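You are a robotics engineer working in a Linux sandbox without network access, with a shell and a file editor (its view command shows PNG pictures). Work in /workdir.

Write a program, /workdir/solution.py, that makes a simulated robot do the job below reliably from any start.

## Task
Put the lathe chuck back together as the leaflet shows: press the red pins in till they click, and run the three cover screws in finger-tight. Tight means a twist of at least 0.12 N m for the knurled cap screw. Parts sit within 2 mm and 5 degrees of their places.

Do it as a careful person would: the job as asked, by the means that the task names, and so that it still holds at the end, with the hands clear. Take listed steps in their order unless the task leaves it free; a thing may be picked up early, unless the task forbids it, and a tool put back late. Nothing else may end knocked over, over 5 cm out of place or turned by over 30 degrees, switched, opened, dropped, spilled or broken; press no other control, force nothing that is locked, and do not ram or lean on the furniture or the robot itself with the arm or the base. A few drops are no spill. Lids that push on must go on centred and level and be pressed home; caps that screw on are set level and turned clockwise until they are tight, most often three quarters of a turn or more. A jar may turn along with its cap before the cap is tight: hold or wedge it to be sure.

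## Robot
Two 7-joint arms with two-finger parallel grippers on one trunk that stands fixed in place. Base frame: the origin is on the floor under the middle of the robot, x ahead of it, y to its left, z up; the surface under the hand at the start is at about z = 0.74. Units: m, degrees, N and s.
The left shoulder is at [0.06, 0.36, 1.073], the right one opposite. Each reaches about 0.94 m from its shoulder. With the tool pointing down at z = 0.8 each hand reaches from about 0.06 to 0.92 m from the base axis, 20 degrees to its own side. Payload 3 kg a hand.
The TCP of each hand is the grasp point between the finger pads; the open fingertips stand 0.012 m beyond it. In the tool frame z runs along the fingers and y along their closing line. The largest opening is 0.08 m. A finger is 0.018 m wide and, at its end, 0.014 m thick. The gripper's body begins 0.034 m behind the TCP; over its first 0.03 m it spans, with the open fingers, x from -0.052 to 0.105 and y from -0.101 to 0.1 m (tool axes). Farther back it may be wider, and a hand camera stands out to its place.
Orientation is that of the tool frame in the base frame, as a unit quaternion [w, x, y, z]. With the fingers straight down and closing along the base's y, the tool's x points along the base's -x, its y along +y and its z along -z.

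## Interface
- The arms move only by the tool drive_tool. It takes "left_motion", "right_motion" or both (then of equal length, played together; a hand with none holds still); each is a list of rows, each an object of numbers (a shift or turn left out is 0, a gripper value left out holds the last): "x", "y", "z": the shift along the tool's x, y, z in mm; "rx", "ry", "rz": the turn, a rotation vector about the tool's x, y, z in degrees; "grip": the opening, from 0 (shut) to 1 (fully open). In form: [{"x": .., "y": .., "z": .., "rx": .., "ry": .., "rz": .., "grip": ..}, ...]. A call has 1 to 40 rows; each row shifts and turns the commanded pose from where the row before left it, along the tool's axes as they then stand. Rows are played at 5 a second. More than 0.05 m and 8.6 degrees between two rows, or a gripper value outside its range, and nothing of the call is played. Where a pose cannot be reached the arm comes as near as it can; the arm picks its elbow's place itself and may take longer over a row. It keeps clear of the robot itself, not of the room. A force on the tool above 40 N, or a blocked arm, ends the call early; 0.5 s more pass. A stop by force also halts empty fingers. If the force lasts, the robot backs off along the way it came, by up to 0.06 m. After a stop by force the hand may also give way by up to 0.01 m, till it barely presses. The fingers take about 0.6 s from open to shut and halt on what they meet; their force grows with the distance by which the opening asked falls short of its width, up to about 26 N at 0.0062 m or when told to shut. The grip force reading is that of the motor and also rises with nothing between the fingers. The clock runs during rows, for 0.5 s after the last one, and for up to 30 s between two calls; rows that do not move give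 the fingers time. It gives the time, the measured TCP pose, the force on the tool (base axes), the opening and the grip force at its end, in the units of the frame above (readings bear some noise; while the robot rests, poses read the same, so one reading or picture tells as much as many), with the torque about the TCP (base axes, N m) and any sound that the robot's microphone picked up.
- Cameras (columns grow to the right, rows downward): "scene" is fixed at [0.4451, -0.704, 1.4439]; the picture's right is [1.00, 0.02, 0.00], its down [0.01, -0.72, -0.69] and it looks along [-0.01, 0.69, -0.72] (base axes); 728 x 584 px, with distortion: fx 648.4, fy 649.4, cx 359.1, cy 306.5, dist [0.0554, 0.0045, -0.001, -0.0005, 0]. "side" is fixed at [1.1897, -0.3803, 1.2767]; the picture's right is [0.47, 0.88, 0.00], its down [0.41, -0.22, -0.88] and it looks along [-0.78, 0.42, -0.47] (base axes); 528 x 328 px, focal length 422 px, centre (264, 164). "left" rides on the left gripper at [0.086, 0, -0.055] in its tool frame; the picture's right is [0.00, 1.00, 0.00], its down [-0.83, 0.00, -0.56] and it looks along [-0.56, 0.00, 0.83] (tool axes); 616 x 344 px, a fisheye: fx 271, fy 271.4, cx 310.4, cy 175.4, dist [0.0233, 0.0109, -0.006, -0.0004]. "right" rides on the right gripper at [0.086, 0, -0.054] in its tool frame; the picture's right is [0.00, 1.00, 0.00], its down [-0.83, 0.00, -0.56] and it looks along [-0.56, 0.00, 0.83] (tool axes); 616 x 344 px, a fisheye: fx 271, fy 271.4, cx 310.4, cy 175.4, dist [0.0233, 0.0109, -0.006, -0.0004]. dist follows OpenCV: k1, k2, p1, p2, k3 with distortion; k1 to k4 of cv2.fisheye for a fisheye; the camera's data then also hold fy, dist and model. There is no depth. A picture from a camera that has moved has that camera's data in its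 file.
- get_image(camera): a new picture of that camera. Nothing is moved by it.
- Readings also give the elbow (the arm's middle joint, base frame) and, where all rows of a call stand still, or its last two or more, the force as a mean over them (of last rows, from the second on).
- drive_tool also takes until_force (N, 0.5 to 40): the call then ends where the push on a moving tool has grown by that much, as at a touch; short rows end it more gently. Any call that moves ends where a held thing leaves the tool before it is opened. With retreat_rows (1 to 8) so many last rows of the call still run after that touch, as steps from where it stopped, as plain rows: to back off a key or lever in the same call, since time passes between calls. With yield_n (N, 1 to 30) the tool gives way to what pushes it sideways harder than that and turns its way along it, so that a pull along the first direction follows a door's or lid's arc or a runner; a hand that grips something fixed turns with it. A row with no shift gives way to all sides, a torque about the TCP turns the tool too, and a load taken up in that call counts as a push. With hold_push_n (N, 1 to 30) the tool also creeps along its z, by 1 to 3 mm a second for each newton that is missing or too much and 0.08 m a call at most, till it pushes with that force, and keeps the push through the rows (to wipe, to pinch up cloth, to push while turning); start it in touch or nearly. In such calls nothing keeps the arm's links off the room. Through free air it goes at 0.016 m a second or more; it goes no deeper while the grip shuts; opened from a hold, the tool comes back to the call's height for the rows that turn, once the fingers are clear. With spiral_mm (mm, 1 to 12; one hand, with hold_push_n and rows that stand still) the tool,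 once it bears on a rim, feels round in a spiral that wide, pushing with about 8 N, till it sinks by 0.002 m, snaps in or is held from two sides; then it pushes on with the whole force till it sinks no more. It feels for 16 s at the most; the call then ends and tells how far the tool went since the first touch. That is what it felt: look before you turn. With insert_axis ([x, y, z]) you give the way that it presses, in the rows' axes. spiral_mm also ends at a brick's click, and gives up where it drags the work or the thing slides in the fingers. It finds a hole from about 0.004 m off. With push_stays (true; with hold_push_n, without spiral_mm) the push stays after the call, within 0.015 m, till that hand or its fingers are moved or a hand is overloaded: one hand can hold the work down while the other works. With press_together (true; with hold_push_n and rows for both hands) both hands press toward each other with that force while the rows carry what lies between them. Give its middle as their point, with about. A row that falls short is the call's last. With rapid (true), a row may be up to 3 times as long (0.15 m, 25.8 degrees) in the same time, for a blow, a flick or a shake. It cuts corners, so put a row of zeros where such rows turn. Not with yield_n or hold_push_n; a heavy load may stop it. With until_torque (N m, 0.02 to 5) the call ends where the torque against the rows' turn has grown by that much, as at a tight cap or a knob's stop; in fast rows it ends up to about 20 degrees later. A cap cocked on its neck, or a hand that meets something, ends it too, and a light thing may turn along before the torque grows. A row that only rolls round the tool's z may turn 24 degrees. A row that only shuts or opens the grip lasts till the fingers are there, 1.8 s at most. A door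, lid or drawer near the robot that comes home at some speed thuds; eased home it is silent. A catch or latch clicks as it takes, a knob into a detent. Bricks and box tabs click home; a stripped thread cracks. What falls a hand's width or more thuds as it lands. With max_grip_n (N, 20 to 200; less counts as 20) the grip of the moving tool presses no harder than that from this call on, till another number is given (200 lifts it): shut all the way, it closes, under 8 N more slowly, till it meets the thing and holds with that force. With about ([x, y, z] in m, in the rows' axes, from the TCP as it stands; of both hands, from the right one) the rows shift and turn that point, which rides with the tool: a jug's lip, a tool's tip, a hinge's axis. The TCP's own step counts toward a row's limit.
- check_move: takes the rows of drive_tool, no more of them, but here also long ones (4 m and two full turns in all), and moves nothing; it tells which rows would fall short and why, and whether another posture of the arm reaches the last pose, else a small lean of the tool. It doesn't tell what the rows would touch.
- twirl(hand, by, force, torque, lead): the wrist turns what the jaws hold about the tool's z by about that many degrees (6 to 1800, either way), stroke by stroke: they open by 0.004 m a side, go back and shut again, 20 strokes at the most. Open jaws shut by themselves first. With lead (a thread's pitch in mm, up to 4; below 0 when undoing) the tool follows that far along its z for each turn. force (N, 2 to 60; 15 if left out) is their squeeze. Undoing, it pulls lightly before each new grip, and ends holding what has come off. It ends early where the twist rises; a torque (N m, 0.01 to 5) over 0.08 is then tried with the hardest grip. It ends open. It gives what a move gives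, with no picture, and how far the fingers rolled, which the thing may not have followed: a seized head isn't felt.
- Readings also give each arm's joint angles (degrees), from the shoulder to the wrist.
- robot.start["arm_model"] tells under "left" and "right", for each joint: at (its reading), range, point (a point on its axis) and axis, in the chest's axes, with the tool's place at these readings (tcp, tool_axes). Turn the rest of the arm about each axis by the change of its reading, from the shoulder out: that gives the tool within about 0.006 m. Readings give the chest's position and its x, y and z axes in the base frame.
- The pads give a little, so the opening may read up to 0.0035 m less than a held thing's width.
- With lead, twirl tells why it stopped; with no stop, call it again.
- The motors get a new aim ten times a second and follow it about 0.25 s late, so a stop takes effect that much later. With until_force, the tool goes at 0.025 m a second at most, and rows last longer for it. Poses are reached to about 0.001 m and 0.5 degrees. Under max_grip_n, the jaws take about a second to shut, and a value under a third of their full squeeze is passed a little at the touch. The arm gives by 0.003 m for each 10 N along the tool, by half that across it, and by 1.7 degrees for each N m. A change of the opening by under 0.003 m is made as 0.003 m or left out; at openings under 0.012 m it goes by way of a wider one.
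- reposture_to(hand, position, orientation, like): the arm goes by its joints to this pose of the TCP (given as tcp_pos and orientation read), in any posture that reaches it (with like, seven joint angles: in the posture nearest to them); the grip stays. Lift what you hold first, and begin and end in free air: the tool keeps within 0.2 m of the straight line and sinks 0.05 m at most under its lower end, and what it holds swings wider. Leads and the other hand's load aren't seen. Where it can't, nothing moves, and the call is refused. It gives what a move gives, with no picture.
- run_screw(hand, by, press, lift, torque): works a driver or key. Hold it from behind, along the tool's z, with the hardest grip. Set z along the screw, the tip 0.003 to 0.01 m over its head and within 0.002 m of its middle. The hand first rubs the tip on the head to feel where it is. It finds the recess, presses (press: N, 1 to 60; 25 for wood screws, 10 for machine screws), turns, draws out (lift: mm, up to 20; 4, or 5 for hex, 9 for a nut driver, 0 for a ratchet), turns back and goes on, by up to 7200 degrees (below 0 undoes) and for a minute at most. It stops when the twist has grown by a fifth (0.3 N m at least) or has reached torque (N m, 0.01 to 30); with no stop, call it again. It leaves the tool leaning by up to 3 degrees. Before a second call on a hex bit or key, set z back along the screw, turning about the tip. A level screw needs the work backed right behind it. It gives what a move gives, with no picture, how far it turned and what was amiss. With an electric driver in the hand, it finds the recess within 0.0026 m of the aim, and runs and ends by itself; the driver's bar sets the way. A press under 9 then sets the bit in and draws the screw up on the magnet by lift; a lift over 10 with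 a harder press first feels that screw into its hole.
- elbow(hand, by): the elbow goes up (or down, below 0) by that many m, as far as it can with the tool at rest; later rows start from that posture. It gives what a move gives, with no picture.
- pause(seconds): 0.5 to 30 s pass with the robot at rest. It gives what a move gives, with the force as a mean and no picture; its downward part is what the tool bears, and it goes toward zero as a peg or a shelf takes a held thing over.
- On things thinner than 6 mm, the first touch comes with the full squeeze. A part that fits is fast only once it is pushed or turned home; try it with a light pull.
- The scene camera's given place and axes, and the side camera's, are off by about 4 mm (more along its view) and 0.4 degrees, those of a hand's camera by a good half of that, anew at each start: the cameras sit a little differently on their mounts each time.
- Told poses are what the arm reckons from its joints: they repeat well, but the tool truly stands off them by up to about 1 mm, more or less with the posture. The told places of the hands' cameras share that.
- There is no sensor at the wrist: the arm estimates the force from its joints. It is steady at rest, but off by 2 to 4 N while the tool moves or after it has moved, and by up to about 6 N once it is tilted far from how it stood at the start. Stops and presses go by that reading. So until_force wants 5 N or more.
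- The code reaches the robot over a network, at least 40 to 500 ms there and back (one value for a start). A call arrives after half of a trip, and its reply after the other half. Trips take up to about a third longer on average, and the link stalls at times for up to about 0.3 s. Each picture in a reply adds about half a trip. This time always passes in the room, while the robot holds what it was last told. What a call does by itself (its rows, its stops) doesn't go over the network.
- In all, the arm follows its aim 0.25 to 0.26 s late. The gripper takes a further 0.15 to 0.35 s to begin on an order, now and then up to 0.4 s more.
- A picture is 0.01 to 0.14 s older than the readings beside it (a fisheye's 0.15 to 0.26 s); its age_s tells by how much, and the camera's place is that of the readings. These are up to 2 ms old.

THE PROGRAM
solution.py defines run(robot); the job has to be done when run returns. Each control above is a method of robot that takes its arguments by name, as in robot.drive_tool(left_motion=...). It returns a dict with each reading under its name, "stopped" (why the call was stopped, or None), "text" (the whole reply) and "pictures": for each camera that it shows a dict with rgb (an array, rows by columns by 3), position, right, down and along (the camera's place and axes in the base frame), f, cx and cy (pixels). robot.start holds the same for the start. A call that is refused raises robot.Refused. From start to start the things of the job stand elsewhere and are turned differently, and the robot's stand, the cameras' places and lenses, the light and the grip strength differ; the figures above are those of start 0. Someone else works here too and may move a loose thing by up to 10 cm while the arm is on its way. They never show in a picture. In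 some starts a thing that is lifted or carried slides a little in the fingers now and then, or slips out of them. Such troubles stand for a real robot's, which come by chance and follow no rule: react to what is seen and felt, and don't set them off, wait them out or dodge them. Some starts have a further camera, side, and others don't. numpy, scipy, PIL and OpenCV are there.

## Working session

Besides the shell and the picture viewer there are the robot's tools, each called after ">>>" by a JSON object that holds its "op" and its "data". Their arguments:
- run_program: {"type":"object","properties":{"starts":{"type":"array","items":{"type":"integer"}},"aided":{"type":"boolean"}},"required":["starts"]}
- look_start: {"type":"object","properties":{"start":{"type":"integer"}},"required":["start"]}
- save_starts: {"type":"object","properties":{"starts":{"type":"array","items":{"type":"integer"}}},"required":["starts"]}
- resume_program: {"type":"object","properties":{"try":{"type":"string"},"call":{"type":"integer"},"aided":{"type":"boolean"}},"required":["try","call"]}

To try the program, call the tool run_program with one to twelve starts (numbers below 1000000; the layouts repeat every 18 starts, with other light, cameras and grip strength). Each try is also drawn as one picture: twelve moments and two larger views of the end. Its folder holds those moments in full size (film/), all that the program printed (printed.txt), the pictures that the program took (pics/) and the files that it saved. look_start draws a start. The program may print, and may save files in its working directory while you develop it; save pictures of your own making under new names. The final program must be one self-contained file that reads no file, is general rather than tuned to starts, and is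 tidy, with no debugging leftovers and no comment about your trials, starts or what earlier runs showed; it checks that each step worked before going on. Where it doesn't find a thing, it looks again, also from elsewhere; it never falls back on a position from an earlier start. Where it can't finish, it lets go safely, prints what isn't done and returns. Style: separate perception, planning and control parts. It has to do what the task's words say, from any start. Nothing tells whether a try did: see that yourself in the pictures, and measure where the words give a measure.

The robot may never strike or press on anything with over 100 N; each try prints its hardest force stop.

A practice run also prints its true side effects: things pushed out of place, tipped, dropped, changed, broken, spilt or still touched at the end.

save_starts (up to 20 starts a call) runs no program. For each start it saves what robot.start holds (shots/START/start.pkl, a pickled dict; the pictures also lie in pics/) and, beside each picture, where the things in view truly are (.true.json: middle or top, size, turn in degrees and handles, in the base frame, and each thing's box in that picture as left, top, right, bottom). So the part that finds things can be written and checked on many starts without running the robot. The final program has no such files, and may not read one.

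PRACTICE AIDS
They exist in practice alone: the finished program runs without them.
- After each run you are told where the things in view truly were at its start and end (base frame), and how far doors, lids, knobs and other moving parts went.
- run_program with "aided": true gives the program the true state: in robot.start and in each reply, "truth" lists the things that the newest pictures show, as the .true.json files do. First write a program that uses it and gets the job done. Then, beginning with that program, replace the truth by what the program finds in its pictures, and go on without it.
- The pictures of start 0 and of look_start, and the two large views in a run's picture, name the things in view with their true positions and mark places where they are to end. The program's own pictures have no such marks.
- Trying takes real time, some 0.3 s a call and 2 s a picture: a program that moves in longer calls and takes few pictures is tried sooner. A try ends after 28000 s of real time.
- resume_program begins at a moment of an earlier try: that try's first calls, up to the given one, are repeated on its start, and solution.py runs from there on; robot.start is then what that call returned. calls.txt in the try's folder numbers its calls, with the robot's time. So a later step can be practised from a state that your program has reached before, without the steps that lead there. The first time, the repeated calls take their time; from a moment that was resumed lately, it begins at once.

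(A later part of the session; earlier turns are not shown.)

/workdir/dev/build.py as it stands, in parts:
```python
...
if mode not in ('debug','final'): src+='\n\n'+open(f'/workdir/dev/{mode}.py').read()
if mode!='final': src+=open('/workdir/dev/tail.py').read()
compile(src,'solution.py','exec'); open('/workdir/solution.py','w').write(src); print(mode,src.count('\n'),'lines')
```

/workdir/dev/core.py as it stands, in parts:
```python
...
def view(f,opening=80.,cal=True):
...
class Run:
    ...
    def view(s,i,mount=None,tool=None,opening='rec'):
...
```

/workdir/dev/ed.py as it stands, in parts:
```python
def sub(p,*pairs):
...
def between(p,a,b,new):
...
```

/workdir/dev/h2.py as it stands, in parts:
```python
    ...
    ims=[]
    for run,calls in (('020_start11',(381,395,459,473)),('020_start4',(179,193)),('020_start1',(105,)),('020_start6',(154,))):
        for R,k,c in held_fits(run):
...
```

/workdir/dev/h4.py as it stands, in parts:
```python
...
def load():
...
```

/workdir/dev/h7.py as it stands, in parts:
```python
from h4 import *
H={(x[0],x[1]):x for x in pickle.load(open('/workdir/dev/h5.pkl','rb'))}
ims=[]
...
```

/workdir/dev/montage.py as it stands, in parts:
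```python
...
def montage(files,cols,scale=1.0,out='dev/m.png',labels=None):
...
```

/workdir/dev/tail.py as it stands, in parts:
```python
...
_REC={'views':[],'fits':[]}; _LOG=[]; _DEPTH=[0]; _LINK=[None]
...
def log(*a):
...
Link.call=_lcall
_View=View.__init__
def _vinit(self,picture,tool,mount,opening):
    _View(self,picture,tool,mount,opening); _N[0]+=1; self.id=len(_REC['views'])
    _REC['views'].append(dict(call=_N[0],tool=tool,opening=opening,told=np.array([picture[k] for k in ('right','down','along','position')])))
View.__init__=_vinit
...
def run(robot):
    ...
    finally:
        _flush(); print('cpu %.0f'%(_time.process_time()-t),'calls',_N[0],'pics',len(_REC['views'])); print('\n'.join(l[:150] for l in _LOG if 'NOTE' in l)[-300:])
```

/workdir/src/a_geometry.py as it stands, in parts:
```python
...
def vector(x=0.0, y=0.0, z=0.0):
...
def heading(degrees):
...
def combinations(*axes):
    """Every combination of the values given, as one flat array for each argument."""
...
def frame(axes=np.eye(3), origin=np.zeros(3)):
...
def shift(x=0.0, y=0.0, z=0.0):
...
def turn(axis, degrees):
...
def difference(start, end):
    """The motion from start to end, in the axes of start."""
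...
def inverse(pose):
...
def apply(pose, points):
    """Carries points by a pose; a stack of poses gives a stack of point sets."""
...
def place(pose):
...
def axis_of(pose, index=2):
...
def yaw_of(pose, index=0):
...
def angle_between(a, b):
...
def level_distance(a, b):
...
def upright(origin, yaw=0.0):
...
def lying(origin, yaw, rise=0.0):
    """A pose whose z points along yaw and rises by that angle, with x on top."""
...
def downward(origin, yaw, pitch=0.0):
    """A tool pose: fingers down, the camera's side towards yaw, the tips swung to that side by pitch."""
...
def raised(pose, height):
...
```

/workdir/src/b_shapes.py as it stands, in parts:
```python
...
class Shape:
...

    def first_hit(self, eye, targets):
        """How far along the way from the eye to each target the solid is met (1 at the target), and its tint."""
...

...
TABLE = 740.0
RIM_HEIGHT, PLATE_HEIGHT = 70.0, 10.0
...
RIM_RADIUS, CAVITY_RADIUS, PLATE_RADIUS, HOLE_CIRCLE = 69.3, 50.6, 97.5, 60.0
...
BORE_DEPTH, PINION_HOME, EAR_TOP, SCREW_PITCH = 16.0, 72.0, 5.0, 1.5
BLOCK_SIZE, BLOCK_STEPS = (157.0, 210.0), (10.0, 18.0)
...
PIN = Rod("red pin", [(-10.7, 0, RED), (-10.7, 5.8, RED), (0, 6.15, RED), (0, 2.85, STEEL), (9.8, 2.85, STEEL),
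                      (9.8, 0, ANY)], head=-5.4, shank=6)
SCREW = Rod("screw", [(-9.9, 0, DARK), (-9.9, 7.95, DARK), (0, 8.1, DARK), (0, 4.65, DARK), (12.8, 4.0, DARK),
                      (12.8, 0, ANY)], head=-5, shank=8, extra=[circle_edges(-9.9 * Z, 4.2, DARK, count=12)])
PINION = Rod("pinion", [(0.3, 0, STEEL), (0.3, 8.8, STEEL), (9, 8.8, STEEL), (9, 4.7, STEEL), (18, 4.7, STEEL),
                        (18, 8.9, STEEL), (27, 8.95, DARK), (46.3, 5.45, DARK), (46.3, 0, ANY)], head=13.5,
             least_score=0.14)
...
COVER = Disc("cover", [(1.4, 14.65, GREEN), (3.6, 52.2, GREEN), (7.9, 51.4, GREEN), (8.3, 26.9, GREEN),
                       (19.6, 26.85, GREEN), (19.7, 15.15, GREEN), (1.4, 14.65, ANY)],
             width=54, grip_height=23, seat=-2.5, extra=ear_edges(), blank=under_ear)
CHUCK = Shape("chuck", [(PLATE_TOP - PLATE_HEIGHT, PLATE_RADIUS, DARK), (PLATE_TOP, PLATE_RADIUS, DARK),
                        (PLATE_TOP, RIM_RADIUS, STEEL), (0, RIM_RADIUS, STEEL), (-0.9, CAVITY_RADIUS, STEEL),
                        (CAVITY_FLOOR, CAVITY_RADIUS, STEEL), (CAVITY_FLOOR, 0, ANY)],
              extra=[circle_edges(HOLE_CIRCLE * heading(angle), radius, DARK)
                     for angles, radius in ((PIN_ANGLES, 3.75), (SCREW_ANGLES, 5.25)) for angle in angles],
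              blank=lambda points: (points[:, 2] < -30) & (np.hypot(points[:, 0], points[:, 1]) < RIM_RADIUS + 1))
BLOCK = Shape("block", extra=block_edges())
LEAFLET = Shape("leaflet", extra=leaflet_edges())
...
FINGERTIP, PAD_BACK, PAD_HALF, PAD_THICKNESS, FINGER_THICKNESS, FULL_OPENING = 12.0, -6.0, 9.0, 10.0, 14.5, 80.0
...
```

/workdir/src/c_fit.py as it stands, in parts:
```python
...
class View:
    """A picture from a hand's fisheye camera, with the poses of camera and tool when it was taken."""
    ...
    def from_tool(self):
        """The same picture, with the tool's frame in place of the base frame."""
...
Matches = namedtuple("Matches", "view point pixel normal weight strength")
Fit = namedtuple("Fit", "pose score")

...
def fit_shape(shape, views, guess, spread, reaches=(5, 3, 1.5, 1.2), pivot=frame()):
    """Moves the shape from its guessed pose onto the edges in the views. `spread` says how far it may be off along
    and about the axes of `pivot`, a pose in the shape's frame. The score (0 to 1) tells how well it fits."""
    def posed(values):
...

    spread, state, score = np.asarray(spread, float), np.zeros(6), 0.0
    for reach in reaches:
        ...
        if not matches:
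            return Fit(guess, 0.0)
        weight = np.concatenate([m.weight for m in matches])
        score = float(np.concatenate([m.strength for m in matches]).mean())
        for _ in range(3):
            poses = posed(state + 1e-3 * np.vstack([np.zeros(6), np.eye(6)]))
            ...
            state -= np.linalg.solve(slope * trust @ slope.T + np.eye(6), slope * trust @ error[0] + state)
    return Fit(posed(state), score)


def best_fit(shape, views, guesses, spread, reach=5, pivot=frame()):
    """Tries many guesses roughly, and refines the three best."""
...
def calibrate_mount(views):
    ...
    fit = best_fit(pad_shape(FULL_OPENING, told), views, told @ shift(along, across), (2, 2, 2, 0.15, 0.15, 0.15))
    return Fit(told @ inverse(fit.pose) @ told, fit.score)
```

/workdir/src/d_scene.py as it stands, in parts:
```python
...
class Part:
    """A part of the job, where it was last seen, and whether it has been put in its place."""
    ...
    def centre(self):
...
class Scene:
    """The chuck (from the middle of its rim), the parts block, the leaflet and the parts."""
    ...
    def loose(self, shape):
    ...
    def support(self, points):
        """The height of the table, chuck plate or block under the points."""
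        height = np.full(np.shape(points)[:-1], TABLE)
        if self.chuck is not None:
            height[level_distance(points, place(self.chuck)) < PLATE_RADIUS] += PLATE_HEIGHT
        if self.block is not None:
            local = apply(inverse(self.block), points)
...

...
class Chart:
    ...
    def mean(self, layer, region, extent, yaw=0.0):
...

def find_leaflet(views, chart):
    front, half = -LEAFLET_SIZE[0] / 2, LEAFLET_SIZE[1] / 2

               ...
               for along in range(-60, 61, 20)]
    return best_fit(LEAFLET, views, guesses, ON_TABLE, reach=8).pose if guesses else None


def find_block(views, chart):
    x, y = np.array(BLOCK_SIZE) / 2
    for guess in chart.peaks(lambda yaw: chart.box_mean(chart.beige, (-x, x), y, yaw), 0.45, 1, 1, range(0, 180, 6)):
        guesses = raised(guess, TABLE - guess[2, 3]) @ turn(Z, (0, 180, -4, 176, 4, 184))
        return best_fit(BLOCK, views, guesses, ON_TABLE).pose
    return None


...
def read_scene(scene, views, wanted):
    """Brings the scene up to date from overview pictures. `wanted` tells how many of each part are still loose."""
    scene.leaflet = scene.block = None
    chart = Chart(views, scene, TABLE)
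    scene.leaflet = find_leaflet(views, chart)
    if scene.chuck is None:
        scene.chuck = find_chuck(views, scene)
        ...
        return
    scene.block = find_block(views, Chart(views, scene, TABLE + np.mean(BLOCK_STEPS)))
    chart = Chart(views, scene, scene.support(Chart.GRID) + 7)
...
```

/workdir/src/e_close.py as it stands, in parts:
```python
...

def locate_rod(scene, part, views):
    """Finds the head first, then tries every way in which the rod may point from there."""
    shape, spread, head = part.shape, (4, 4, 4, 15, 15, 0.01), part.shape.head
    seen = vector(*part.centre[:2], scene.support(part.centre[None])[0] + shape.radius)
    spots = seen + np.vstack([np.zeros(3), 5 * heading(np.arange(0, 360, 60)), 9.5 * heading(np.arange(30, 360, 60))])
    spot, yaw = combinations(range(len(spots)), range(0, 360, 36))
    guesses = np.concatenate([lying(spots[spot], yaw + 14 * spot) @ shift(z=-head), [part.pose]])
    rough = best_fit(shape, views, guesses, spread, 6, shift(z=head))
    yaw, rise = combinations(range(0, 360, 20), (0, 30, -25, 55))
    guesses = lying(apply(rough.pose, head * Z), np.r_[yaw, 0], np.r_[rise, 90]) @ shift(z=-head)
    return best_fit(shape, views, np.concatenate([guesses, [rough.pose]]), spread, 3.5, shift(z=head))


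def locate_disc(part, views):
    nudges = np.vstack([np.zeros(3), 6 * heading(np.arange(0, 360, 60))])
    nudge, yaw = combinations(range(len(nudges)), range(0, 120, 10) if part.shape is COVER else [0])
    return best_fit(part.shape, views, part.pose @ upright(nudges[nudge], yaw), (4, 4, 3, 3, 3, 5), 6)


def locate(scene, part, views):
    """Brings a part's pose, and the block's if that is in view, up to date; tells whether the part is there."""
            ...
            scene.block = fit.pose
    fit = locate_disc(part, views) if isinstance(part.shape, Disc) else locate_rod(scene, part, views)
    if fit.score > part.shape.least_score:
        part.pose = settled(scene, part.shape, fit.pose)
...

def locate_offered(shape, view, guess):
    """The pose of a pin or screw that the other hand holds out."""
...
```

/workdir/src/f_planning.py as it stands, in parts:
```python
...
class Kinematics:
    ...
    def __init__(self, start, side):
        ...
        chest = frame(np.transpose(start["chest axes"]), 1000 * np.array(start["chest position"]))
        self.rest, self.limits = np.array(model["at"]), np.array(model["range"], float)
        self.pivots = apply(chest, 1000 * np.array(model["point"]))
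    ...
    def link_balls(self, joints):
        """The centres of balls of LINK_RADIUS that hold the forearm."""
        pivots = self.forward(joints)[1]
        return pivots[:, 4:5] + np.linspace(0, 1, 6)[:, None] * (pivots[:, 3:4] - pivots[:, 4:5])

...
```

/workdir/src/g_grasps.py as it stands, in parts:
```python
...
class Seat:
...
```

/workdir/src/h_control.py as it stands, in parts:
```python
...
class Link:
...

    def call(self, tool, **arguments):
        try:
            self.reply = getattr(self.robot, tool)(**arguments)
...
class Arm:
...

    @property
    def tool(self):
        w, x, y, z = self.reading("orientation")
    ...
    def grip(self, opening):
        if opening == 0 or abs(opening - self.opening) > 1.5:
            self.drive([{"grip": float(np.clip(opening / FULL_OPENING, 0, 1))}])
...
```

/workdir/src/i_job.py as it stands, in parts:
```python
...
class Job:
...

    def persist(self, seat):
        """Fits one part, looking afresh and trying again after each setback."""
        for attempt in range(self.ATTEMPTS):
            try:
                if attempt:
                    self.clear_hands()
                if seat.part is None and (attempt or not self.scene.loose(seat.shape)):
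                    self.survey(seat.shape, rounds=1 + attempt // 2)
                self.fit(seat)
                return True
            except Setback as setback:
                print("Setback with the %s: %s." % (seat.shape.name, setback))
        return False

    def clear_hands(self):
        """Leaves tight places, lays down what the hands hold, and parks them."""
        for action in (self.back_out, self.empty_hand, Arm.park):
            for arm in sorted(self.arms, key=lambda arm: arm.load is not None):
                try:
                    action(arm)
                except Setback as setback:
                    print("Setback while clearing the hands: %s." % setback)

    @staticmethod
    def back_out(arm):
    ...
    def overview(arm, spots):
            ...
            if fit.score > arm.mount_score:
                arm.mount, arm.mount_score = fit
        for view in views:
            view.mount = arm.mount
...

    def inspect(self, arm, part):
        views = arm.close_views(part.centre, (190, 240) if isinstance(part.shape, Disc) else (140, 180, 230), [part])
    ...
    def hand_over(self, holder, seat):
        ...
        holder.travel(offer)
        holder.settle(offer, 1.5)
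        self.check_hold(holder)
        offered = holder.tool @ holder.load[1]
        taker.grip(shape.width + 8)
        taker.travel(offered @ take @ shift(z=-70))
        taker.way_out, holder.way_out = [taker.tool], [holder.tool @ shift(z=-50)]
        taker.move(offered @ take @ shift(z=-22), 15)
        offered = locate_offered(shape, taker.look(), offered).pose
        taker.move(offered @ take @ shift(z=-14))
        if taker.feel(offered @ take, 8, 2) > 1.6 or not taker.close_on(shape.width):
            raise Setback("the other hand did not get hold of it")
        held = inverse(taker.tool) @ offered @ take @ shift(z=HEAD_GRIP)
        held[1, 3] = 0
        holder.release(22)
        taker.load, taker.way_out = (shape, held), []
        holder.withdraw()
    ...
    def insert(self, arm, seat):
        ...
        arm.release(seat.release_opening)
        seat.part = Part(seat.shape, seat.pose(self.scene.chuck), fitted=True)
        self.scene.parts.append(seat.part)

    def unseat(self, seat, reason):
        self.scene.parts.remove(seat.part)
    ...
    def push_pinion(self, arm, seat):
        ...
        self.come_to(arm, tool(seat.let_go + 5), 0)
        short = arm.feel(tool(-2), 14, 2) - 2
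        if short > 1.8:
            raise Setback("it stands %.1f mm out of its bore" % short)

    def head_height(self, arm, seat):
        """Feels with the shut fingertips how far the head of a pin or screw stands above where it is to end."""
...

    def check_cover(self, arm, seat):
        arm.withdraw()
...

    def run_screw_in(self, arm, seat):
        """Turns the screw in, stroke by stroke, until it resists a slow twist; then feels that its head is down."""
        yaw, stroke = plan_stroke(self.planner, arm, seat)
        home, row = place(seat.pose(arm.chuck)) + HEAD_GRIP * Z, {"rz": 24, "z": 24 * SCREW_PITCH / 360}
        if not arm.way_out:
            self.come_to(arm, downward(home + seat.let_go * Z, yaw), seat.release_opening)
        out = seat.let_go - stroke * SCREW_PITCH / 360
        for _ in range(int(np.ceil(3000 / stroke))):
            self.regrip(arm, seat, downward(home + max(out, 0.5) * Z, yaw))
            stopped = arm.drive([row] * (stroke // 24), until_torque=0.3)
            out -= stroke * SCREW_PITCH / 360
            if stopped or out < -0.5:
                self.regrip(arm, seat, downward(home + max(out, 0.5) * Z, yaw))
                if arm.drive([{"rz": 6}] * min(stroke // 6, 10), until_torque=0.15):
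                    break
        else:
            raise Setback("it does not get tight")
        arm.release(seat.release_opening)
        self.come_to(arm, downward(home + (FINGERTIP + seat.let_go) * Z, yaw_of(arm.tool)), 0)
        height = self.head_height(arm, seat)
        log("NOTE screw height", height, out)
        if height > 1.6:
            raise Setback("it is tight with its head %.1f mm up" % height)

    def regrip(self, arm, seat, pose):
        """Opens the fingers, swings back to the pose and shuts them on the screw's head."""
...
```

```bash
cd /workdir && cat dev/ed.py && python - <<'E'
import sys; sys.path.insert(0,'/workdir/dev')
from ed import *
sub('src/c_fit.py',
('Fit = namedtuple("Fit", "pose score")','''# The score (0 to 1) tells how well a shape's edges fit on average; the evidence also counts how many are seen.
Fit = namedtuple("Fit", "pose score evidence")'''),
('''and about the axes of `pivot`, a pose in the shape's frame. The score (0 to 1) tells how well it fits."""''','''and about the axes of `pivot`, a pose in the shape's frame."""'''),
('spread, state, score = np.asarray(spread, float), np.zeros(6), 0.0','spread, state = np.asarray(spread, float), np.zeros(6)'),
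('return Fit(guess, 0.0)','return Fit(guess, 0.0, 0.0)'),
('''        score = float(np.concatenate([m.strength for m in matches]).mean())
''',''),
('    return Fit(posed(state), score)','''    strength = np.concatenate([m.strength for m in matches])
    return Fit(posed(state), strength.mean(), (strength - 0.1).sum())'''),
('return Fit(told @ inverse(fit.pose) @ told, fit.score)','return fit._replace(pose=told @ inverse(fit.pose) @ told)'))
sub('src/i_job.py',('arm.mount, arm.mount_score = fit\n','arm.mount, arm.mount_score = fit.pose, fit.score\n'))
sub('src/d_scene.py',
('def find_leaflet(views, chart):','''def likeliest(shape, views, guesses, known, reach):
    """The best of some guesses at a thing on the table, or where it was known to be if none of them fits."""
    guesses = list(guesses) + ([] if known is None else [known])
    fit = best_fit(shape, views, guesses, ON_TABLE, reach) if guesses else None
    return fit.pose if fit and fit.score > shape.least_score else known


def find_leaflet(views, chart, known):'''),
('return best_fit(LEAFLET, views, guesses, ON_TABLE, reach=8).pose if guesses else None','return likeliest(LEAFLET, views, guesses, known, 8)'),
('''def find_block(views, chart):
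    x, y = np.array(BLOCK_SIZE) / 2
    for guess in chart.peaks(lambda yaw: chart.box_mean(chart.beige, (-x, x), y, yaw), 0.45, 1, 1, range(0, 180, 6)):
        guesses = raised(guess, TABLE - guess[2, 3]) @ turn(Z, (0, 180, -4, 176, 4, 184))
        return best_fit(BLOCK, views, guesses, ON_TABLE).pose
    return None''','''def find_block(views, chart, known):
    x, y = np.array(BLOCK_SIZE) / 2
    peaks = chart.peaks(lambda yaw: chart.box_mean(chart.beige, (-x, x), y, yaw), 0.45, 1, 1, range(0, 180, 6))
    guesses = [raised(peak, TABLE - peak[2, 3]) @ turn(Z, yaw) for peak in peaks for yaw in (0, 180, -4, 176, 4, 184)]
    return likeliest(BLOCK, views, guesses, known, 5)'''),
('''    scene.leaflet = scene.block = None
    chart = Chart(views, scene, TABLE)
    scene.leaflet = find_leaflet(views, chart)
''','''    known, scene.leaflet = scene.leaflet, None
    scene.leaflet = find_leaflet(views, Chart(views, scene, TABLE), known)
'''),
('scene.block = find_block(views, Chart(views, scene, TABLE + np.mean(BLOCK_STEPS)))','scene.block = find_block(views, Chart(views, scene, TABLE + np.mean(BLOCK_STEPS)), scene.block)'))
sub('src/f_planning.py',
('''        self.rest, self.limits =''','''        self.inward = -1 if side == "left" else 1
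        self.rest, self.limits ='''),
('''        """The centres of balls of LINK_RADIUS that hold the forearm."""
        pivots = self.forward(joints)[1]
        return pivots[:, 4:5] + np.linspace(0, 1, 6)[:, None] * (pivots[:, 3:4] - pivots[:, 4:5])''',
'''        """The centres of balls of LINK_RADIUS that hold the forearm, which bulges to one side of the wrist."""
        _, pivots, axes = self.forward(joints)
        line = pivots[:, 4:5] + np.linspace(0, 1, 6)[:, None] * (pivots[:, 3:4] - pivots[:, 4:5])
        return np.hstack([line, line[:, :3] + self.inward * vector(62, 58, 40)[:, None] * axes[:, 5:6]])'''))
between('src/e_close.py','def locate_rod','def locate_disc','''def locate_rod(scene, part, views):
    """Finds the head first, lying or standing, then tries every way in which the rod may point from there."""
    def refined(guesses, reach):
        return best_fit(shape, views, guesses, (4, 4, 4, 15, 15, 0.01), reach, shift(z=shape.head))

    shape, from_head = part.shape, shift(z=-part.shape.head)
    spots = part.centre + np.vstack([np.zeros(3)] + [radius * heading(np.arange(radius * 6, 360 + radius * 6, 60))
                                                     for radius in (5, 10)])
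    spots[:, 2] = scene.support(spots)
    spot, yaw = combinations(range(len(spots)), range(0, 360, 36))
    rough = refined(np.concatenate([lying(spots[spot] + shape.radius * Z, yaw + 14 * spot) @ from_head, [part.pose],
                                    lying(spots - shape.back * Z, 0, 90), lying(spots + shape.tip * Z, 0, -90)]), 6)
    yaw, rise = combinations(range(0, 360, 20), (0, 30, -25, 55))
    guesses = lying(apply(rough.pose, shape.head * Z), np.r_[yaw, 0], np.r_[rise, 90]) @ from_head
    return refined(np.concatenate([guesses, [rough.pose, settled(scene, shape, rough.pose)]]), 3.5)


''')
between('src/e_close.py','def locate_offered',None,'''def locate_gripped(shape, view, pose, holder, play, across):
    """A part between the pads of the tool `holder`: within `play` of this pose, unless it has plainly slid out
    (or across, by so much) or drooped."""
    pads = holder @ shift(z=FINGERTIP / 2)
    pivot, lever = inverse(pose) @ pads, apply(inverse(pads) @ pose, shape.middle * Z)[0]
    kept = fit_shape(shape, [view], pose, play, (5, 3, 2, 1.5, 1.2), pivot)
    x, z, droop = combinations(across, (0, 2, 4, 6, 8), np.arange(0, 2 * abs(lever) + 1, 7) * -np.sign(lever))
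    guesses = pads @ shift(x, 0, z) @ turn(Y, droop) @ inverse(pads) @ pose
    spread = np.maximum(play, (0, 0, 1.5, 0, min(abs(lever), 4), 0))
    slid = max((fit_shape(shape, [view], guess, spread, (3, 2, 1.2, 1.2), pivot) for guess in guesses),
               key=lambda fit: fit.evidence)
    return slid if slid.evidence > 1.35 * kept.evidence else kept


def locate_offered(shape, view, pose, holder):
    """The pose of a pin or screw that the other hand holds out."""
    return locate_gripped(shape, view, pose, holder, (0.8, 0.8, 0.8, 2.5, 2.5, 2.5), (-3, 0, 3))


def locate_held(shape, view, held):
    """The pose of a part in the frame of the tool that holds it, and whose camera this is."""
    return locate_gripped(shape, view.from_tool(), held, frame(), (0.5, 0.3, 0.5, 1, 1.5, 1.5), [0])
''')
E
tail -30 src/e_close.py | head -3; sed -n '/^def lying/,/^$/p' src/a_geometry.py
```

```text
def sub(p,*pairs):
    p='/workdir/'+p; s=open(p).read()
    for a,b in pairs:
        assert s.count(a)==1,(p,a,s.count(a)); s=s.replace(a,b)
    open(p,'w').write(s)
def between(p,a,b,new):
    p='/workdir/'+p; s=open(p).read(); i=s.index(a); j=s.index(b,i) if b else len(s); open(p,'w').write(s[:i]+new+s[j:])
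    moved = np.linalg.norm(apply(fit.pose, part.shape.middle * Z) - part.centre)
    return fit.score > 0.75 * part.shape.least_score and moved < 2.5

def lying(origin, yaw, rise=0.0):
    """A pose whose z points along yaw and rises by that angle, with x on top."""
    return upright(origin, yaw) @ turn(Y, -np.asarray(rise)) @ frame(np.stack([Z, -Y, X], 1))
```

```bash
cd /workdir && sed -n '/pics \[659\]/,$p' runs/020_start17/log.txt | sed -E 's/ +/ /g' | cut -c8-118 | awk '/torque|force|NOTE|SETB/ || NR<8 || (NR>18 && NR<30)'
```

```text
FIT122 screw pics [659] at [-0.57 -0.1 14.17] axis [-0.01 0. 1. ] score 0.6 moved [-0.2 -0.1 0.04 -0.26 -0.84 0
FIT123 screw pics [659] at [-1.14 -0.2 14.59] axis [-0.02 0. 1. ] score 0.6 
#660 l m2 [499.8 -51.1 849.8] F [-1.3 0.7 0.1] w 14.6 j7 74 
#661 l m2 [500.4 -52.3 846.9] F [-1. 1. -1.4] w 14.6 j7 75 
#662 l m2 [499.3 -52. 847. ] F [-1. 0. -1.7] w 14.6 j7 75 
#663 l m6 [499.9 -51.9 836. ] F [-0.7 0.7 3.5] w 14.6 j7 75 _force=8 
#664 l m30 [500.8 -51.8 835. ] F [-1.9 -1.1 2.4] w 14.6 j7 -140 torque=0.3 
#670 l m10 [500. -51.4 835.3] F [-1.1 0.7 0.1] w 13.3 j7 -140 torque=0.3 
#674 l m10 [500.1 -51.8 834.2] F [-0.6 -1.7 1.5] w 13.3 j7 -140 torque=0.3 
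#676 l m11 [501.1 -50.9 833.5] F [ 0.1 -0.5 -1.4] w 23.4 j7 76 
#677 l m2 [499.7 -52.2 833.6] F [-0.6 0.9 0.3] w 23.4 j7 76 
#678 l g [499.7 -52. 834.1] F [-0.6 1.7 0.5] w 13.3 j7 76 
#679 l m10 [500.4 -50.9 833.9] F [0.3 1.8 0.1] w 13.3 j7 -47 torque=0.3 STOP7
#680 l g [500.4 -50.9 833.9] F [-1. 1.2 0.7] w 23.4 j7 -47 
#681 l m6 [500.4 -51.3 834.3] F [-0.7 0.1 -1.4] w 23.4 j7 76 
#682 l m2 [500.4 -51.1 831.5] F [-1.2 0. -0.2] w 23.4 j7 76 
#683 l m2 [500.1 -52. 832.3] F [-0.7 0. -1.4] w 23.4 j7 76 
#684 l g [500.2 -51.5 832.2] F [ 0. 1.3 -0.7] w 15.1 j7 76 
#685 l m10 [500.1 -51.5 832.1] F [-0.1 0.1 -0.7] w 15.1 j7 42 torque=0.15 STOP7
#686 l g [500.1 -51.5 832.1] F [-0.4 -0.3 -0.7] w 23.1 j7 42 
#689 l m11 [499.6 -51.9 839.6] F [-0.1 1.1 -1.3] w 0.0 j7 42 _force=7 STOP10
#690 l m5 [499.6 -51.8 839.6] F [ 0. -0.5 -0.8] w 0.0 j7 42 _force=7 STOP4
NOTE screw height 1.87 2.7
SETBACK it is tight with its head 1.9 mm up
#700 l m10 [500. -51.6 834.7] F [-2. 1. -0.2] w 13.3 j7 -140 torque=0.3 
#704 l m10 [500.5 -51.9 833.6] F [ 2.1 -0.4 -0.8] w 13.3 j7 -141 torque=0.3 
#709 l m10 [500.3 -51.8 833.1] F [ 2.4 1.3 -0.6] w 13.3 j7 14 torque=0.3 STOP4
#713 l m10 [500.2 -51.7 833.3] F [0.4 0.5 0.3] w 13.3 j7 66 torque=0.15 STOP3
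#717 l m11 [500.5 -51.4 837.4] F [ 0.1 -0.4 0.5] w 0.0 j7 66 _force=7 STOP11
#718 l m4 [500.5 -51.4 837.4] F [-0.3 -0.3 0.2] w 0.0 j7 66 _force=7 STOP4
NOTE screw height -0.33 2.7
```

```bash
cd /workdir && python - <<'E'
import sys; sys.path.insert(0,'/workdir/dev')
from ed import *
sub('src/b_shapes.py',
('''    def first_hit(self''','''    def top_at(self, radius):
        """The height of the solid's upper face at these distances from its axis."""
        share = (radius[..., None] - self.r[:-1]) / (np.diff(self.r) + 1e-9)
        return np.where((share >= 0) & (share <= 1), self.z[:-1] + share * np.diff(self.z), -np.inf).max(-1)

    def first_hit(self'''))
sub('src/d_scene.py',
('''        """The height of the table, chuck plate or block under the points."""''','''        """The height of the table, chuck or block under the points."""'''),
('''            height[level_distance(points, place(self.chuck)) < PLATE_RADIUS] += PLATE_HEIGHT
''','''            discs = [part for part in self.parts if part.fitted and isinstance(part.shape, Disc)]
            for part in [Part(CHUCK, self.chuck)] + discs:
                height = np.maximum(height, part.pose[2, 3] + part.shape.top_at(level_distance(points, place(part.pose))))
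'''))
sub('src/e_close.py',
('''def locate(scene, part, views):''','''def fit_part(scene, part, views):
    return locate_disc(part, views) if isinstance(part.shape, Disc) else locate_rod(scene, part, views)


def find_on_chuck(scene, shape, views, expected):
    """A part that was lost over the chuck: in the pose expected, or anywhere on top."""
    spots = vector(*combinations(range(-66, 67, 22), range(-66, 67, 22)))
    spots = apply(scene.chuck, spots[level_distance(spots, 0) < RIM_RADIUS + 5])
    fits = [fit_part(scene, Part(shape, upright(spot)), views) for spot in spots]
    fitted = [place(part.pose) for part in scene.parts if part.fitted and part.shape is shape]
    fits = [fit for fit in fits if all(np.linalg.norm(place(fit.pose) - other) > 15 for other in fitted)]
    kept = fit_shape(shape, views, expected, np.full(6, 1.5))
    best = max(fits + [kept._replace(score=1.3 * kept.score)], key=lambda fit: fit.score)
    return Part(shape, best.pose) if best.score > 1.4 * shape.least_score else None


def locate(scene, part, views):'''),
('    fit = locate_disc(part, views) if isinstance(part.shape, Disc) else locate_rod(scene, part, views)\n','    fit = fit_part(scene, part, views)\n'))
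sub('src/g_grasps.py',
('''    @property
    def entry(self):''','''    def holds(self, part, chuck):
        """Whether the part is in this seat, if not yet home."""
        off = inverse(self.pose(chuck)) @ part.pose
        return level_distance(place(off), 0) < 2.5 and angle_between(axis_of(off), Z) < 8 and abs(off[2, 3]) < self.let_go + 3

    @property
    def entry(self):'''))
sub('src/h_control.py',
('''    def call(self, tool, **arguments):
        try:''','''    def heard(self, sound):
        return any(line.startswith("heard") and sound in line for line in self.reply["text"].splitlines())

    def call(self, tool, **arguments):
        try:'''))
between('src/i_job.py','    def persist','    def clear_hands','''    def persist(self, seat):
        """Fits one part, looking afresh and trying again after each setback."""
        for attempt in range(self.ATTEMPTS):
            try:
                if attempt:
                    self.recover(seat, attempt)
                elif not self.scene.loose(seat.shape):
                    self.survey(seat.shape, rounds=1)
                self.fit(seat)
                return True
            except Setback as setback:
                print("Setback with the %s: %s." % (seat.shape.name, setback))
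        return False

    def recover(self, seat, attempt):
        """Frees the hands and, unless the part is in its seat, looks for it: on the chuck, then on the table."""
        chuck = self.scene.chuck
        strayed = chuck is not None and (attempt > 3 or any(
            arm.load is None and level_distance(place(arm.tool), place(chuck)) < PLATE_RADIUS + 20 for arm in self.arms))
        self.clear_hands()
        if seat.part is None and not (strayed and self.search_chuck(seat)):
            self.survey(seat.shape, rounds=1 + attempt // 2)

''')
sub('src/i_job.py',
('''    def inspect(self, arm, part):''','''    def search_chuck(self, seat):
        """Tells whether the seat's part is found on the chuck, in its seat or out of it."""
        arm, expected = seat.arm or self.left, seat.pose(self.scene.chuck, seat.let_go)
        views = arm.close_views(place(expected), (170, 210))
        part = find_on_chuck(self.scene, seat.shape, views, expected)
        if part:
            self.scene.parts.append(part)
            if seat.holds(part, self.scene.chuck):
                seat.arm, seat.part, part.fitted = arm, part, True
        return part is not None

    def inspect(self, arm, part):'''))
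between('src/i_job.py','        holder.settle(offer, 1.5)','        taker.move(offered @ take @ shift(z=-14))','''        holder.settle(offer, 1.5)
        offered = holder.tool @ holder.load[1]
        taker.grip(shape.width + 8)
        taker.travel(offered @ take @ shift(z=-70))
        taker.way_out, holder.way_out = [taker.tool], [holder.tool @ shift(z=-50)]
        for _ in range(3):
            taker.move(offered @ take @ shift(z=-22), 15)
            expected, fit = offered, locate_offered(shape, taker.look(), offered, holder.tool)
            if fit.score < shape.least_score:
                raise Setback("the other hand cannot make it out")
            offered = fit.pose
            holder.load = shape, inverse(holder.tool) @ offered
            if np.abs(difference(expected, offered)[:5]).max() < 2:
                break
''')
sub('src/i_job.py',
('''        seat.part = Part(seat.shape, seat.pose(self.scene.chuck), fitted=True)
        self.scene.parts.append(seat.part)
''','''        seat.part = Part(seat.shape, seat.pose(self.scene.chuck), fitted=True)
        self.scene.parts.append(seat.part)
        log("NOTE released", still_there(Part(seat.shape, seat.pose(arm.chuck, seat.let_go)), arm.look()))
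'''),
('''        short = arm.feel(tool(-2), 14, 2) - 2
''','''        short = arm.feel(tool(-4), 14, 2) - 4
        log("NOTE pinion", short)
'''))
between('src/i_job.py','    def head_height','    def check_cover','''    def over_head(self, arm, seat, height):
        """The tool's pose with its fingertips this far over where the head of a pin or screw is to end."""
        return downward(place(seat.pose(arm.chuck)) + (height + FINGERTIP - seat.shape.back) * Z,
                        yaw_of(arm.tool) if arm.way_out else 180)

    def head_height(self, arm, seat):
        """Feels with the shut fingertips how far the head of a pin or screw stands above where it is to end."""
        above = self.over_head(arm, seat, seat.let_go + 4)
        self.come_to(arm, above, 0)
        height = arm.feel(self.over_head(arm, seat, -4), 7, 1.5) - 4
        arm.move(above)
        log("NOTE height", height)
        if height < -2.5:
            self.unseat(seat, "it is not in its hole")
        return height

    def press_pin(self, arm, seat):
        """Presses the pin, harder each time, until it has clicked down."""
        height, clicked = self.head_height(arm, seat), False
        if abs(height - seat.let_go) > 2 and abs(height) > 0.8:
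            self.unseat(seat, "it does not stand in its hole")
        for force, step in ((33, 1), (39, 2), (39, 4), (None, 8)):
            rows = arm.rows_to(self.over_head(arm, seat, -30), step)
            arm.drive(rows, **{"until_force": force} if force else {})
            clicked = clicked or arm.link.heard("snap")
            if self.head_height(arm, seat) < (1.5 if clicked else 0.8):
                return
        raise Setback("it does not click down")

''')
between('src/i_job.py','    def run_screw_in','    def regrip','''    def run_screw_in(self, arm, seat):
        """Turns the screw in, stroke by stroke, until it resists a slow twist; then feels that its head is down."""
        yaw, stroke = plan_stroke(self.planner, arm, seat)
        home, row = place(seat.pose(arm.chuck)) + HEAD_GRIP * Z, {"rz": 24, "z": 24 * SCREW_PITCH / 360}
        out = seat.let_go - stroke * SCREW_PITCH / 360 if arm.way_out else self.head_height(arm, seat)
        stopped = False
        for _ in range(3 + int(3000 / stroke)):
            self.regrip(arm, seat, downward(home + max(out, 0.5) * Z, yaw))
            if stopped:
                stopped = arm.drive([{"rz": 6}] * min(stroke // 6, 10), until_torque=0.15)
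            else:
                stopped = arm.drive([row] * (stroke // 24), until_torque=0.3)
            turned = (yaw + 10 - yaw_of(arm.tool)) % 360 - 10
            out -= turned * SCREW_PITCH / 360
            if stopped and turned < 18:
                break
        else:
            raise Setback("it does not get tight")
        arm.release(seat.release_opening)
        height = self.head_height(arm, seat)
        if height > 1.2:
            raise Setback("it is tight with its head %.1f mm up" % height)

''')
sub('dev/tail.py',
("told=np.array([picture[k] for k in ('right','down','along','position')])))","told=np.array([picture[k] for k in ('right','down','along','position')]),truth=_TRUTH[0]))"),
("_View=View.__init__","""_TRUTH=[None]
def _look(self):
    r=self.link.robot.get_image(camera=self.side); _TRUTH[0]=r.get('truth')
    v=View(r['pictures'][self.side],self.tool,self.mount,self.opening); _REC['views'][-1]['load']=self.load and (self.load[0].name,self.load[1]); return v
Arm.look=_look
_View=View.__init__"""),
("; print('\\n'.join(l[:150] for l in _LOG if 'NOTE' in l)[-300:])",""))
E
sed -n '/^def yaw_of/,/^$/p;/^def level_distance/,/^$/p;/^def downward/,/^$/p' src/a_geometry.py; grep -n "heard" runs/020_start3/calls.txt | head -2
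```

```text
def yaw_of(pose, index=0):
    return np.degrees(np.arctan2(pose[..., 1, index], pose[..., 0, index]))

def level_distance(a, b):
    return np.linalg.norm((np.asarray(a) - b)[..., :2], axis=-1)

def downward(origin, yaw, pitch=0.0):
    """A tool pose: fingers down, the camera's side towards yaw, the tips swung to that side by pitch."""
    return upright(origin, yaw) @ turn(Y, -np.asarray(pitch)) @ turn(X, 180)
```

```bash
cd /workdir && python - <<'E'
import sys; sys.path.insert(0,'/workdir/dev')
from ed import *
between('src/i_job.py','    def over_head','    def check_cover','''    def head_height(self, arm, seat, yaw):
        """Feels with the shut fingertips how far the head of a pin or screw stands above where it is to end."""
        self.come_to(arm, seat.fingertips(arm.chuck, seat.let_go + 4, yaw), 0)
        height = arm.feel(seat.fingertips(arm.chuck, -4, yaw), 7, 1.5) - 4
        arm.move(arm.way_out[0])
        log("NOTE height", height)
        if height < -2.5:
            self.unseat(seat, "it is not in its hole")
        return height

    def press_pin(self, arm, seat):
        """Presses the pin, harder each time, until it has clicked down."""
        yaw = yaw_of(arm.tool) if arm.way_out else 180
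        height, clicked = self.head_height(arm, seat, yaw), False
        if abs(height - seat.let_go) > 1.6 and abs(height) > 0.8:
            self.unseat(seat, "it does not stand in its hole")
        for step, limit in ((1, {"until_force": 34}), (2, {"until_force": 39}), (4, {"until_force": 39}), (8, {})):
            arm.drive(arm.rows_to(seat.fingertips(arm.chuck, -30, yaw), step), **limit)
            clicked = clicked or arm.link.heard("snap")
            if self.head_height(arm, seat, yaw) < (1.5 if clicked else 0.8):
                return
        raise Setback("it does not click down")

''')
between('src/i_job.py','    def run_screw_in','    def regrip','''    def run_screw_in(self, arm, seat):
        """Turns the screw in, stroke by stroke, until it resists a slow twist; then feels that its head is down."""
        yaw, stroke = plan_stroke(self.planner, arm, seat)
        out = seat.let_go - stroke * SCREW_PITCH / 360 if arm.way_out else self.head_height(arm, seat, yaw)
        slow = False
        for _ in range(3 + int(3000 / stroke)):
            self.regrip(arm, seat, downward(place(seat.pose(arm.chuck, max(out, 0.5))) + HEAD_GRIP * Z, yaw))
            step, count, torque = (6, min(stroke // 6, 10), 0.15) if slow else (24, stroke // 24, 0.3)
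            stopped = arm.drive([{"rz": step, "z": step * SCREW_PITCH / 360}] * count, until_torque=torque)
            turned = (yaw + 10 - yaw_of(arm.tool)) % 360 - 10
            if slow and stopped and turned < 18:
                break
            out -= turned * SCREW_PITCH / 360
            slow = stopped or (out < -0.5 and not slow)
        else:
            raise Setback("it does not get tight")
        arm.release(seat.release_opening)
        height = self.head_height(arm, seat, yaw_of(arm.tool))
        if height > 1.2:
            raise Setback("it is tight with its head %.1f mm up" % height)

''')
sub('src/g_grasps.py',('''    def holds(self, part, chuck):''','''    def fingertips(self, chuck, height, yaw):
        """The tool's pose with its fingertips this far over where the head of the pin or screw is to end."""
        return downward(place(self.pose(chuck, height)) + (FINGERTIP - self.shape.back) * Z, yaw)

    def holds(self, part, chuck):'''))
sub('src/h_control.py',('if opening == 0 or abs(opening - self.opening) > 1.5:','if abs(opening - self.opening) > 1.5:'))
E
cat > dev/q3.py <<'E'
from core import *
# close looks of run 020 again, with the new locate_rod
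def redo(run,calls):
    R=Run(run); S=Scene()
    for f in R.rec['fits']:
        cs=[R.rec['views'][v[0]]['call'] for v in f['views']]
        if f['shape']=='chuck' and f['score']>.2: S.chuck=f['pose']
        if f['shape']=='block': S.block=f['pose']
        if f['fn']=='best_fit' and len(cs)==2 and f['shape'] in('red pin','screw','pinion') and len(f['guess'])>100 and (calls is None or cs[0] in calls):
            sh,vs,_=R.fit([id(x) for x in R.rec['fits']].index(id(f))); part=Part(sh,f['guess'][-1]); t=time.time()
            ok=locate(S,part,vs); fit=locate_rod(S,Part(sh,f['guess'][-1]),vs)
            print(run,cs,sh.name,'seen',Part(sh,f['guess'][-1]).centre[:2],'old %.2f'%f['score'],'new %.2f'%fit.score,part.centre,axis_of(part.pose),ok,'%.1fs'%((time.time()-t)/2))
redo('020_start11',[243])
for r in ('020_start1','020_start2','020_start8'): redo(r,range(150,330) if r!='020_start1' else range(115,135))
E
python dev/q3.py
```

```text
020_start11 [243, 245] red pin seen [ 472.5 -345. ] old 0.27 new 0.53 [ 474.77 -343.22  756.95] [ 0.78 -0.63  0.  ] True 2.8s
020_start1 [123, 125] pinion seen [ 446.09 -301.75] old 0.35 new 0.35 [ 445.86 -302.2   761.37] [1. 0. 0.] True 4.0s
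020_start2 [162, 164] pinion seen [ 625. -115.] old 0.08 new 0.08 [ 625. -115.  747.] [1. 0. 0.] False 4.1s
020_start2 [186, 188] pinion seen [ 672.5 -305. ] old 0.11 new 0.11 [ 672.5 -305.   765. ] [0. 1. 0.] False 4.1s
020_start2 [210, 212] pinion seen [ 670.  -257.5] old 0.11 new 0.10 [ 670.  -257.5  765. ] [0. 1. 0.] False 4.3s
020_start2 [242, 244] pinion seen [ 632.5 -327.5] old 0.10 new 0.15 [ 635.08 -334.67  754.06] [ 0.18 -0.58  0.8 ] True 4.1s
020_start2 [274, 276] pinion seen [ 620.  -327.5] old 0.09 new 0.10 [ 620.  -327.5  747. ] [1. 0. 0.] False 4.1s
020_start8 [165, 167] pinion seen [507.5 -82.5] old 0.10 new 0.08 [507.5 -82.5 765. ] [1. 0. 0.] False 3.9s
020_start8 [189, 191] pinion seen [ 485. -290.] old 0.12 new 0.12 [ 485. -290.  765.] [1. 0. 0.] False 3.8s
020_start8 [213, 215] pinion seen [ 497.5 -290. ] old 0.12 new 0.10 [ 497.5 -290.   765. ] [1. 0. 0.] False 3.9s
020_start8 [245, 247] pinion seen [ 510.  -292.5] old 0.10 new 0.13 [ 510.  -292.5  747. ] [1. 0. 0.] False 4.0s
020_start8 [277, 279] pinion seen [ 432.5 -290. ] old 0.15 new 0.16 [ 448.35 -281.36  752.33] [ 0.8  -0.18 -0.58] True 4.3s
```

```bash
cd /workdir && cat > dev/q4.py <<'E'
from core import *
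def surveys(run):
    R=Run(run); S=Scene()
    for k,f in enumerate(R.rec['fits']):
        if f['shape']=='chuck' and f['score']>.2: S.chuck=f['pose']
        if f['shape']=='leaflet': yield R,S,R.fit(k)[1]
if __name__=='__main__':
    ims=[]
    for run,idx,wanted in (('020_start2',1,{PINION:1,PIN:3,SCREW:3,COVER:1}),('020_start8',1,{PINION:1,PIN:3,SCREW:3,COVER:1}),('020_start6',1,{PINION:2,PIN:3,SCREW:3,COVER:1})):
        R,S,vs=list(surveys(run))[idx]; S.parts=[]; read_scene(S,vs,wanted)
        print(run,[(p.shape.name[:4],p.centre[:2].round().tolist()) for p in S.parts if p.shape is not PIN])
        ch=Chart(vs,S,S.support(Chart.GRID)+7); im=(np.dstack([ch.grey,ch.dark,ch.red])*255).astype(np.uint8)[50:290,70:440]
        for p in S.parts: cv2.circle(im,(int((p.centre[1]+720)/2.5)-70,int((p.centre[0]-150)/2.5)-50),11 if p.shape is PINION else 7,(255,255,255) if p.shape is PINION else (0,160,255),1)
        ims.append(im)
    montage(ims,2,scale=1.7)
E
python dev/q4.py
```

```text
020_start2 [('cove', [499.0, 328.0]), ('pini', [625.0, -115.0]), ('scre', [332.0, 115.0]), ('scre', [362.0, -10.0]), ('scre', [420.0, -200.0])]
020_start8 [('cove', [404.0, 477.0]), ('pini', [508.0, -82.0]), ('scre', [595.0, -115.0]), ('scre', [618.0, -198.0]), ('scre', [472.0, -30.0])]
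020_start6 [('cove', [656.0, 401.0]), ('pini', [614.0, -286.0]), ('pini', [617.0, -221.0]), ('scre', [742.0, 15.0]), ('scre', [882.0, -328.0]), ('scre', [698.0, -85.0])]
```

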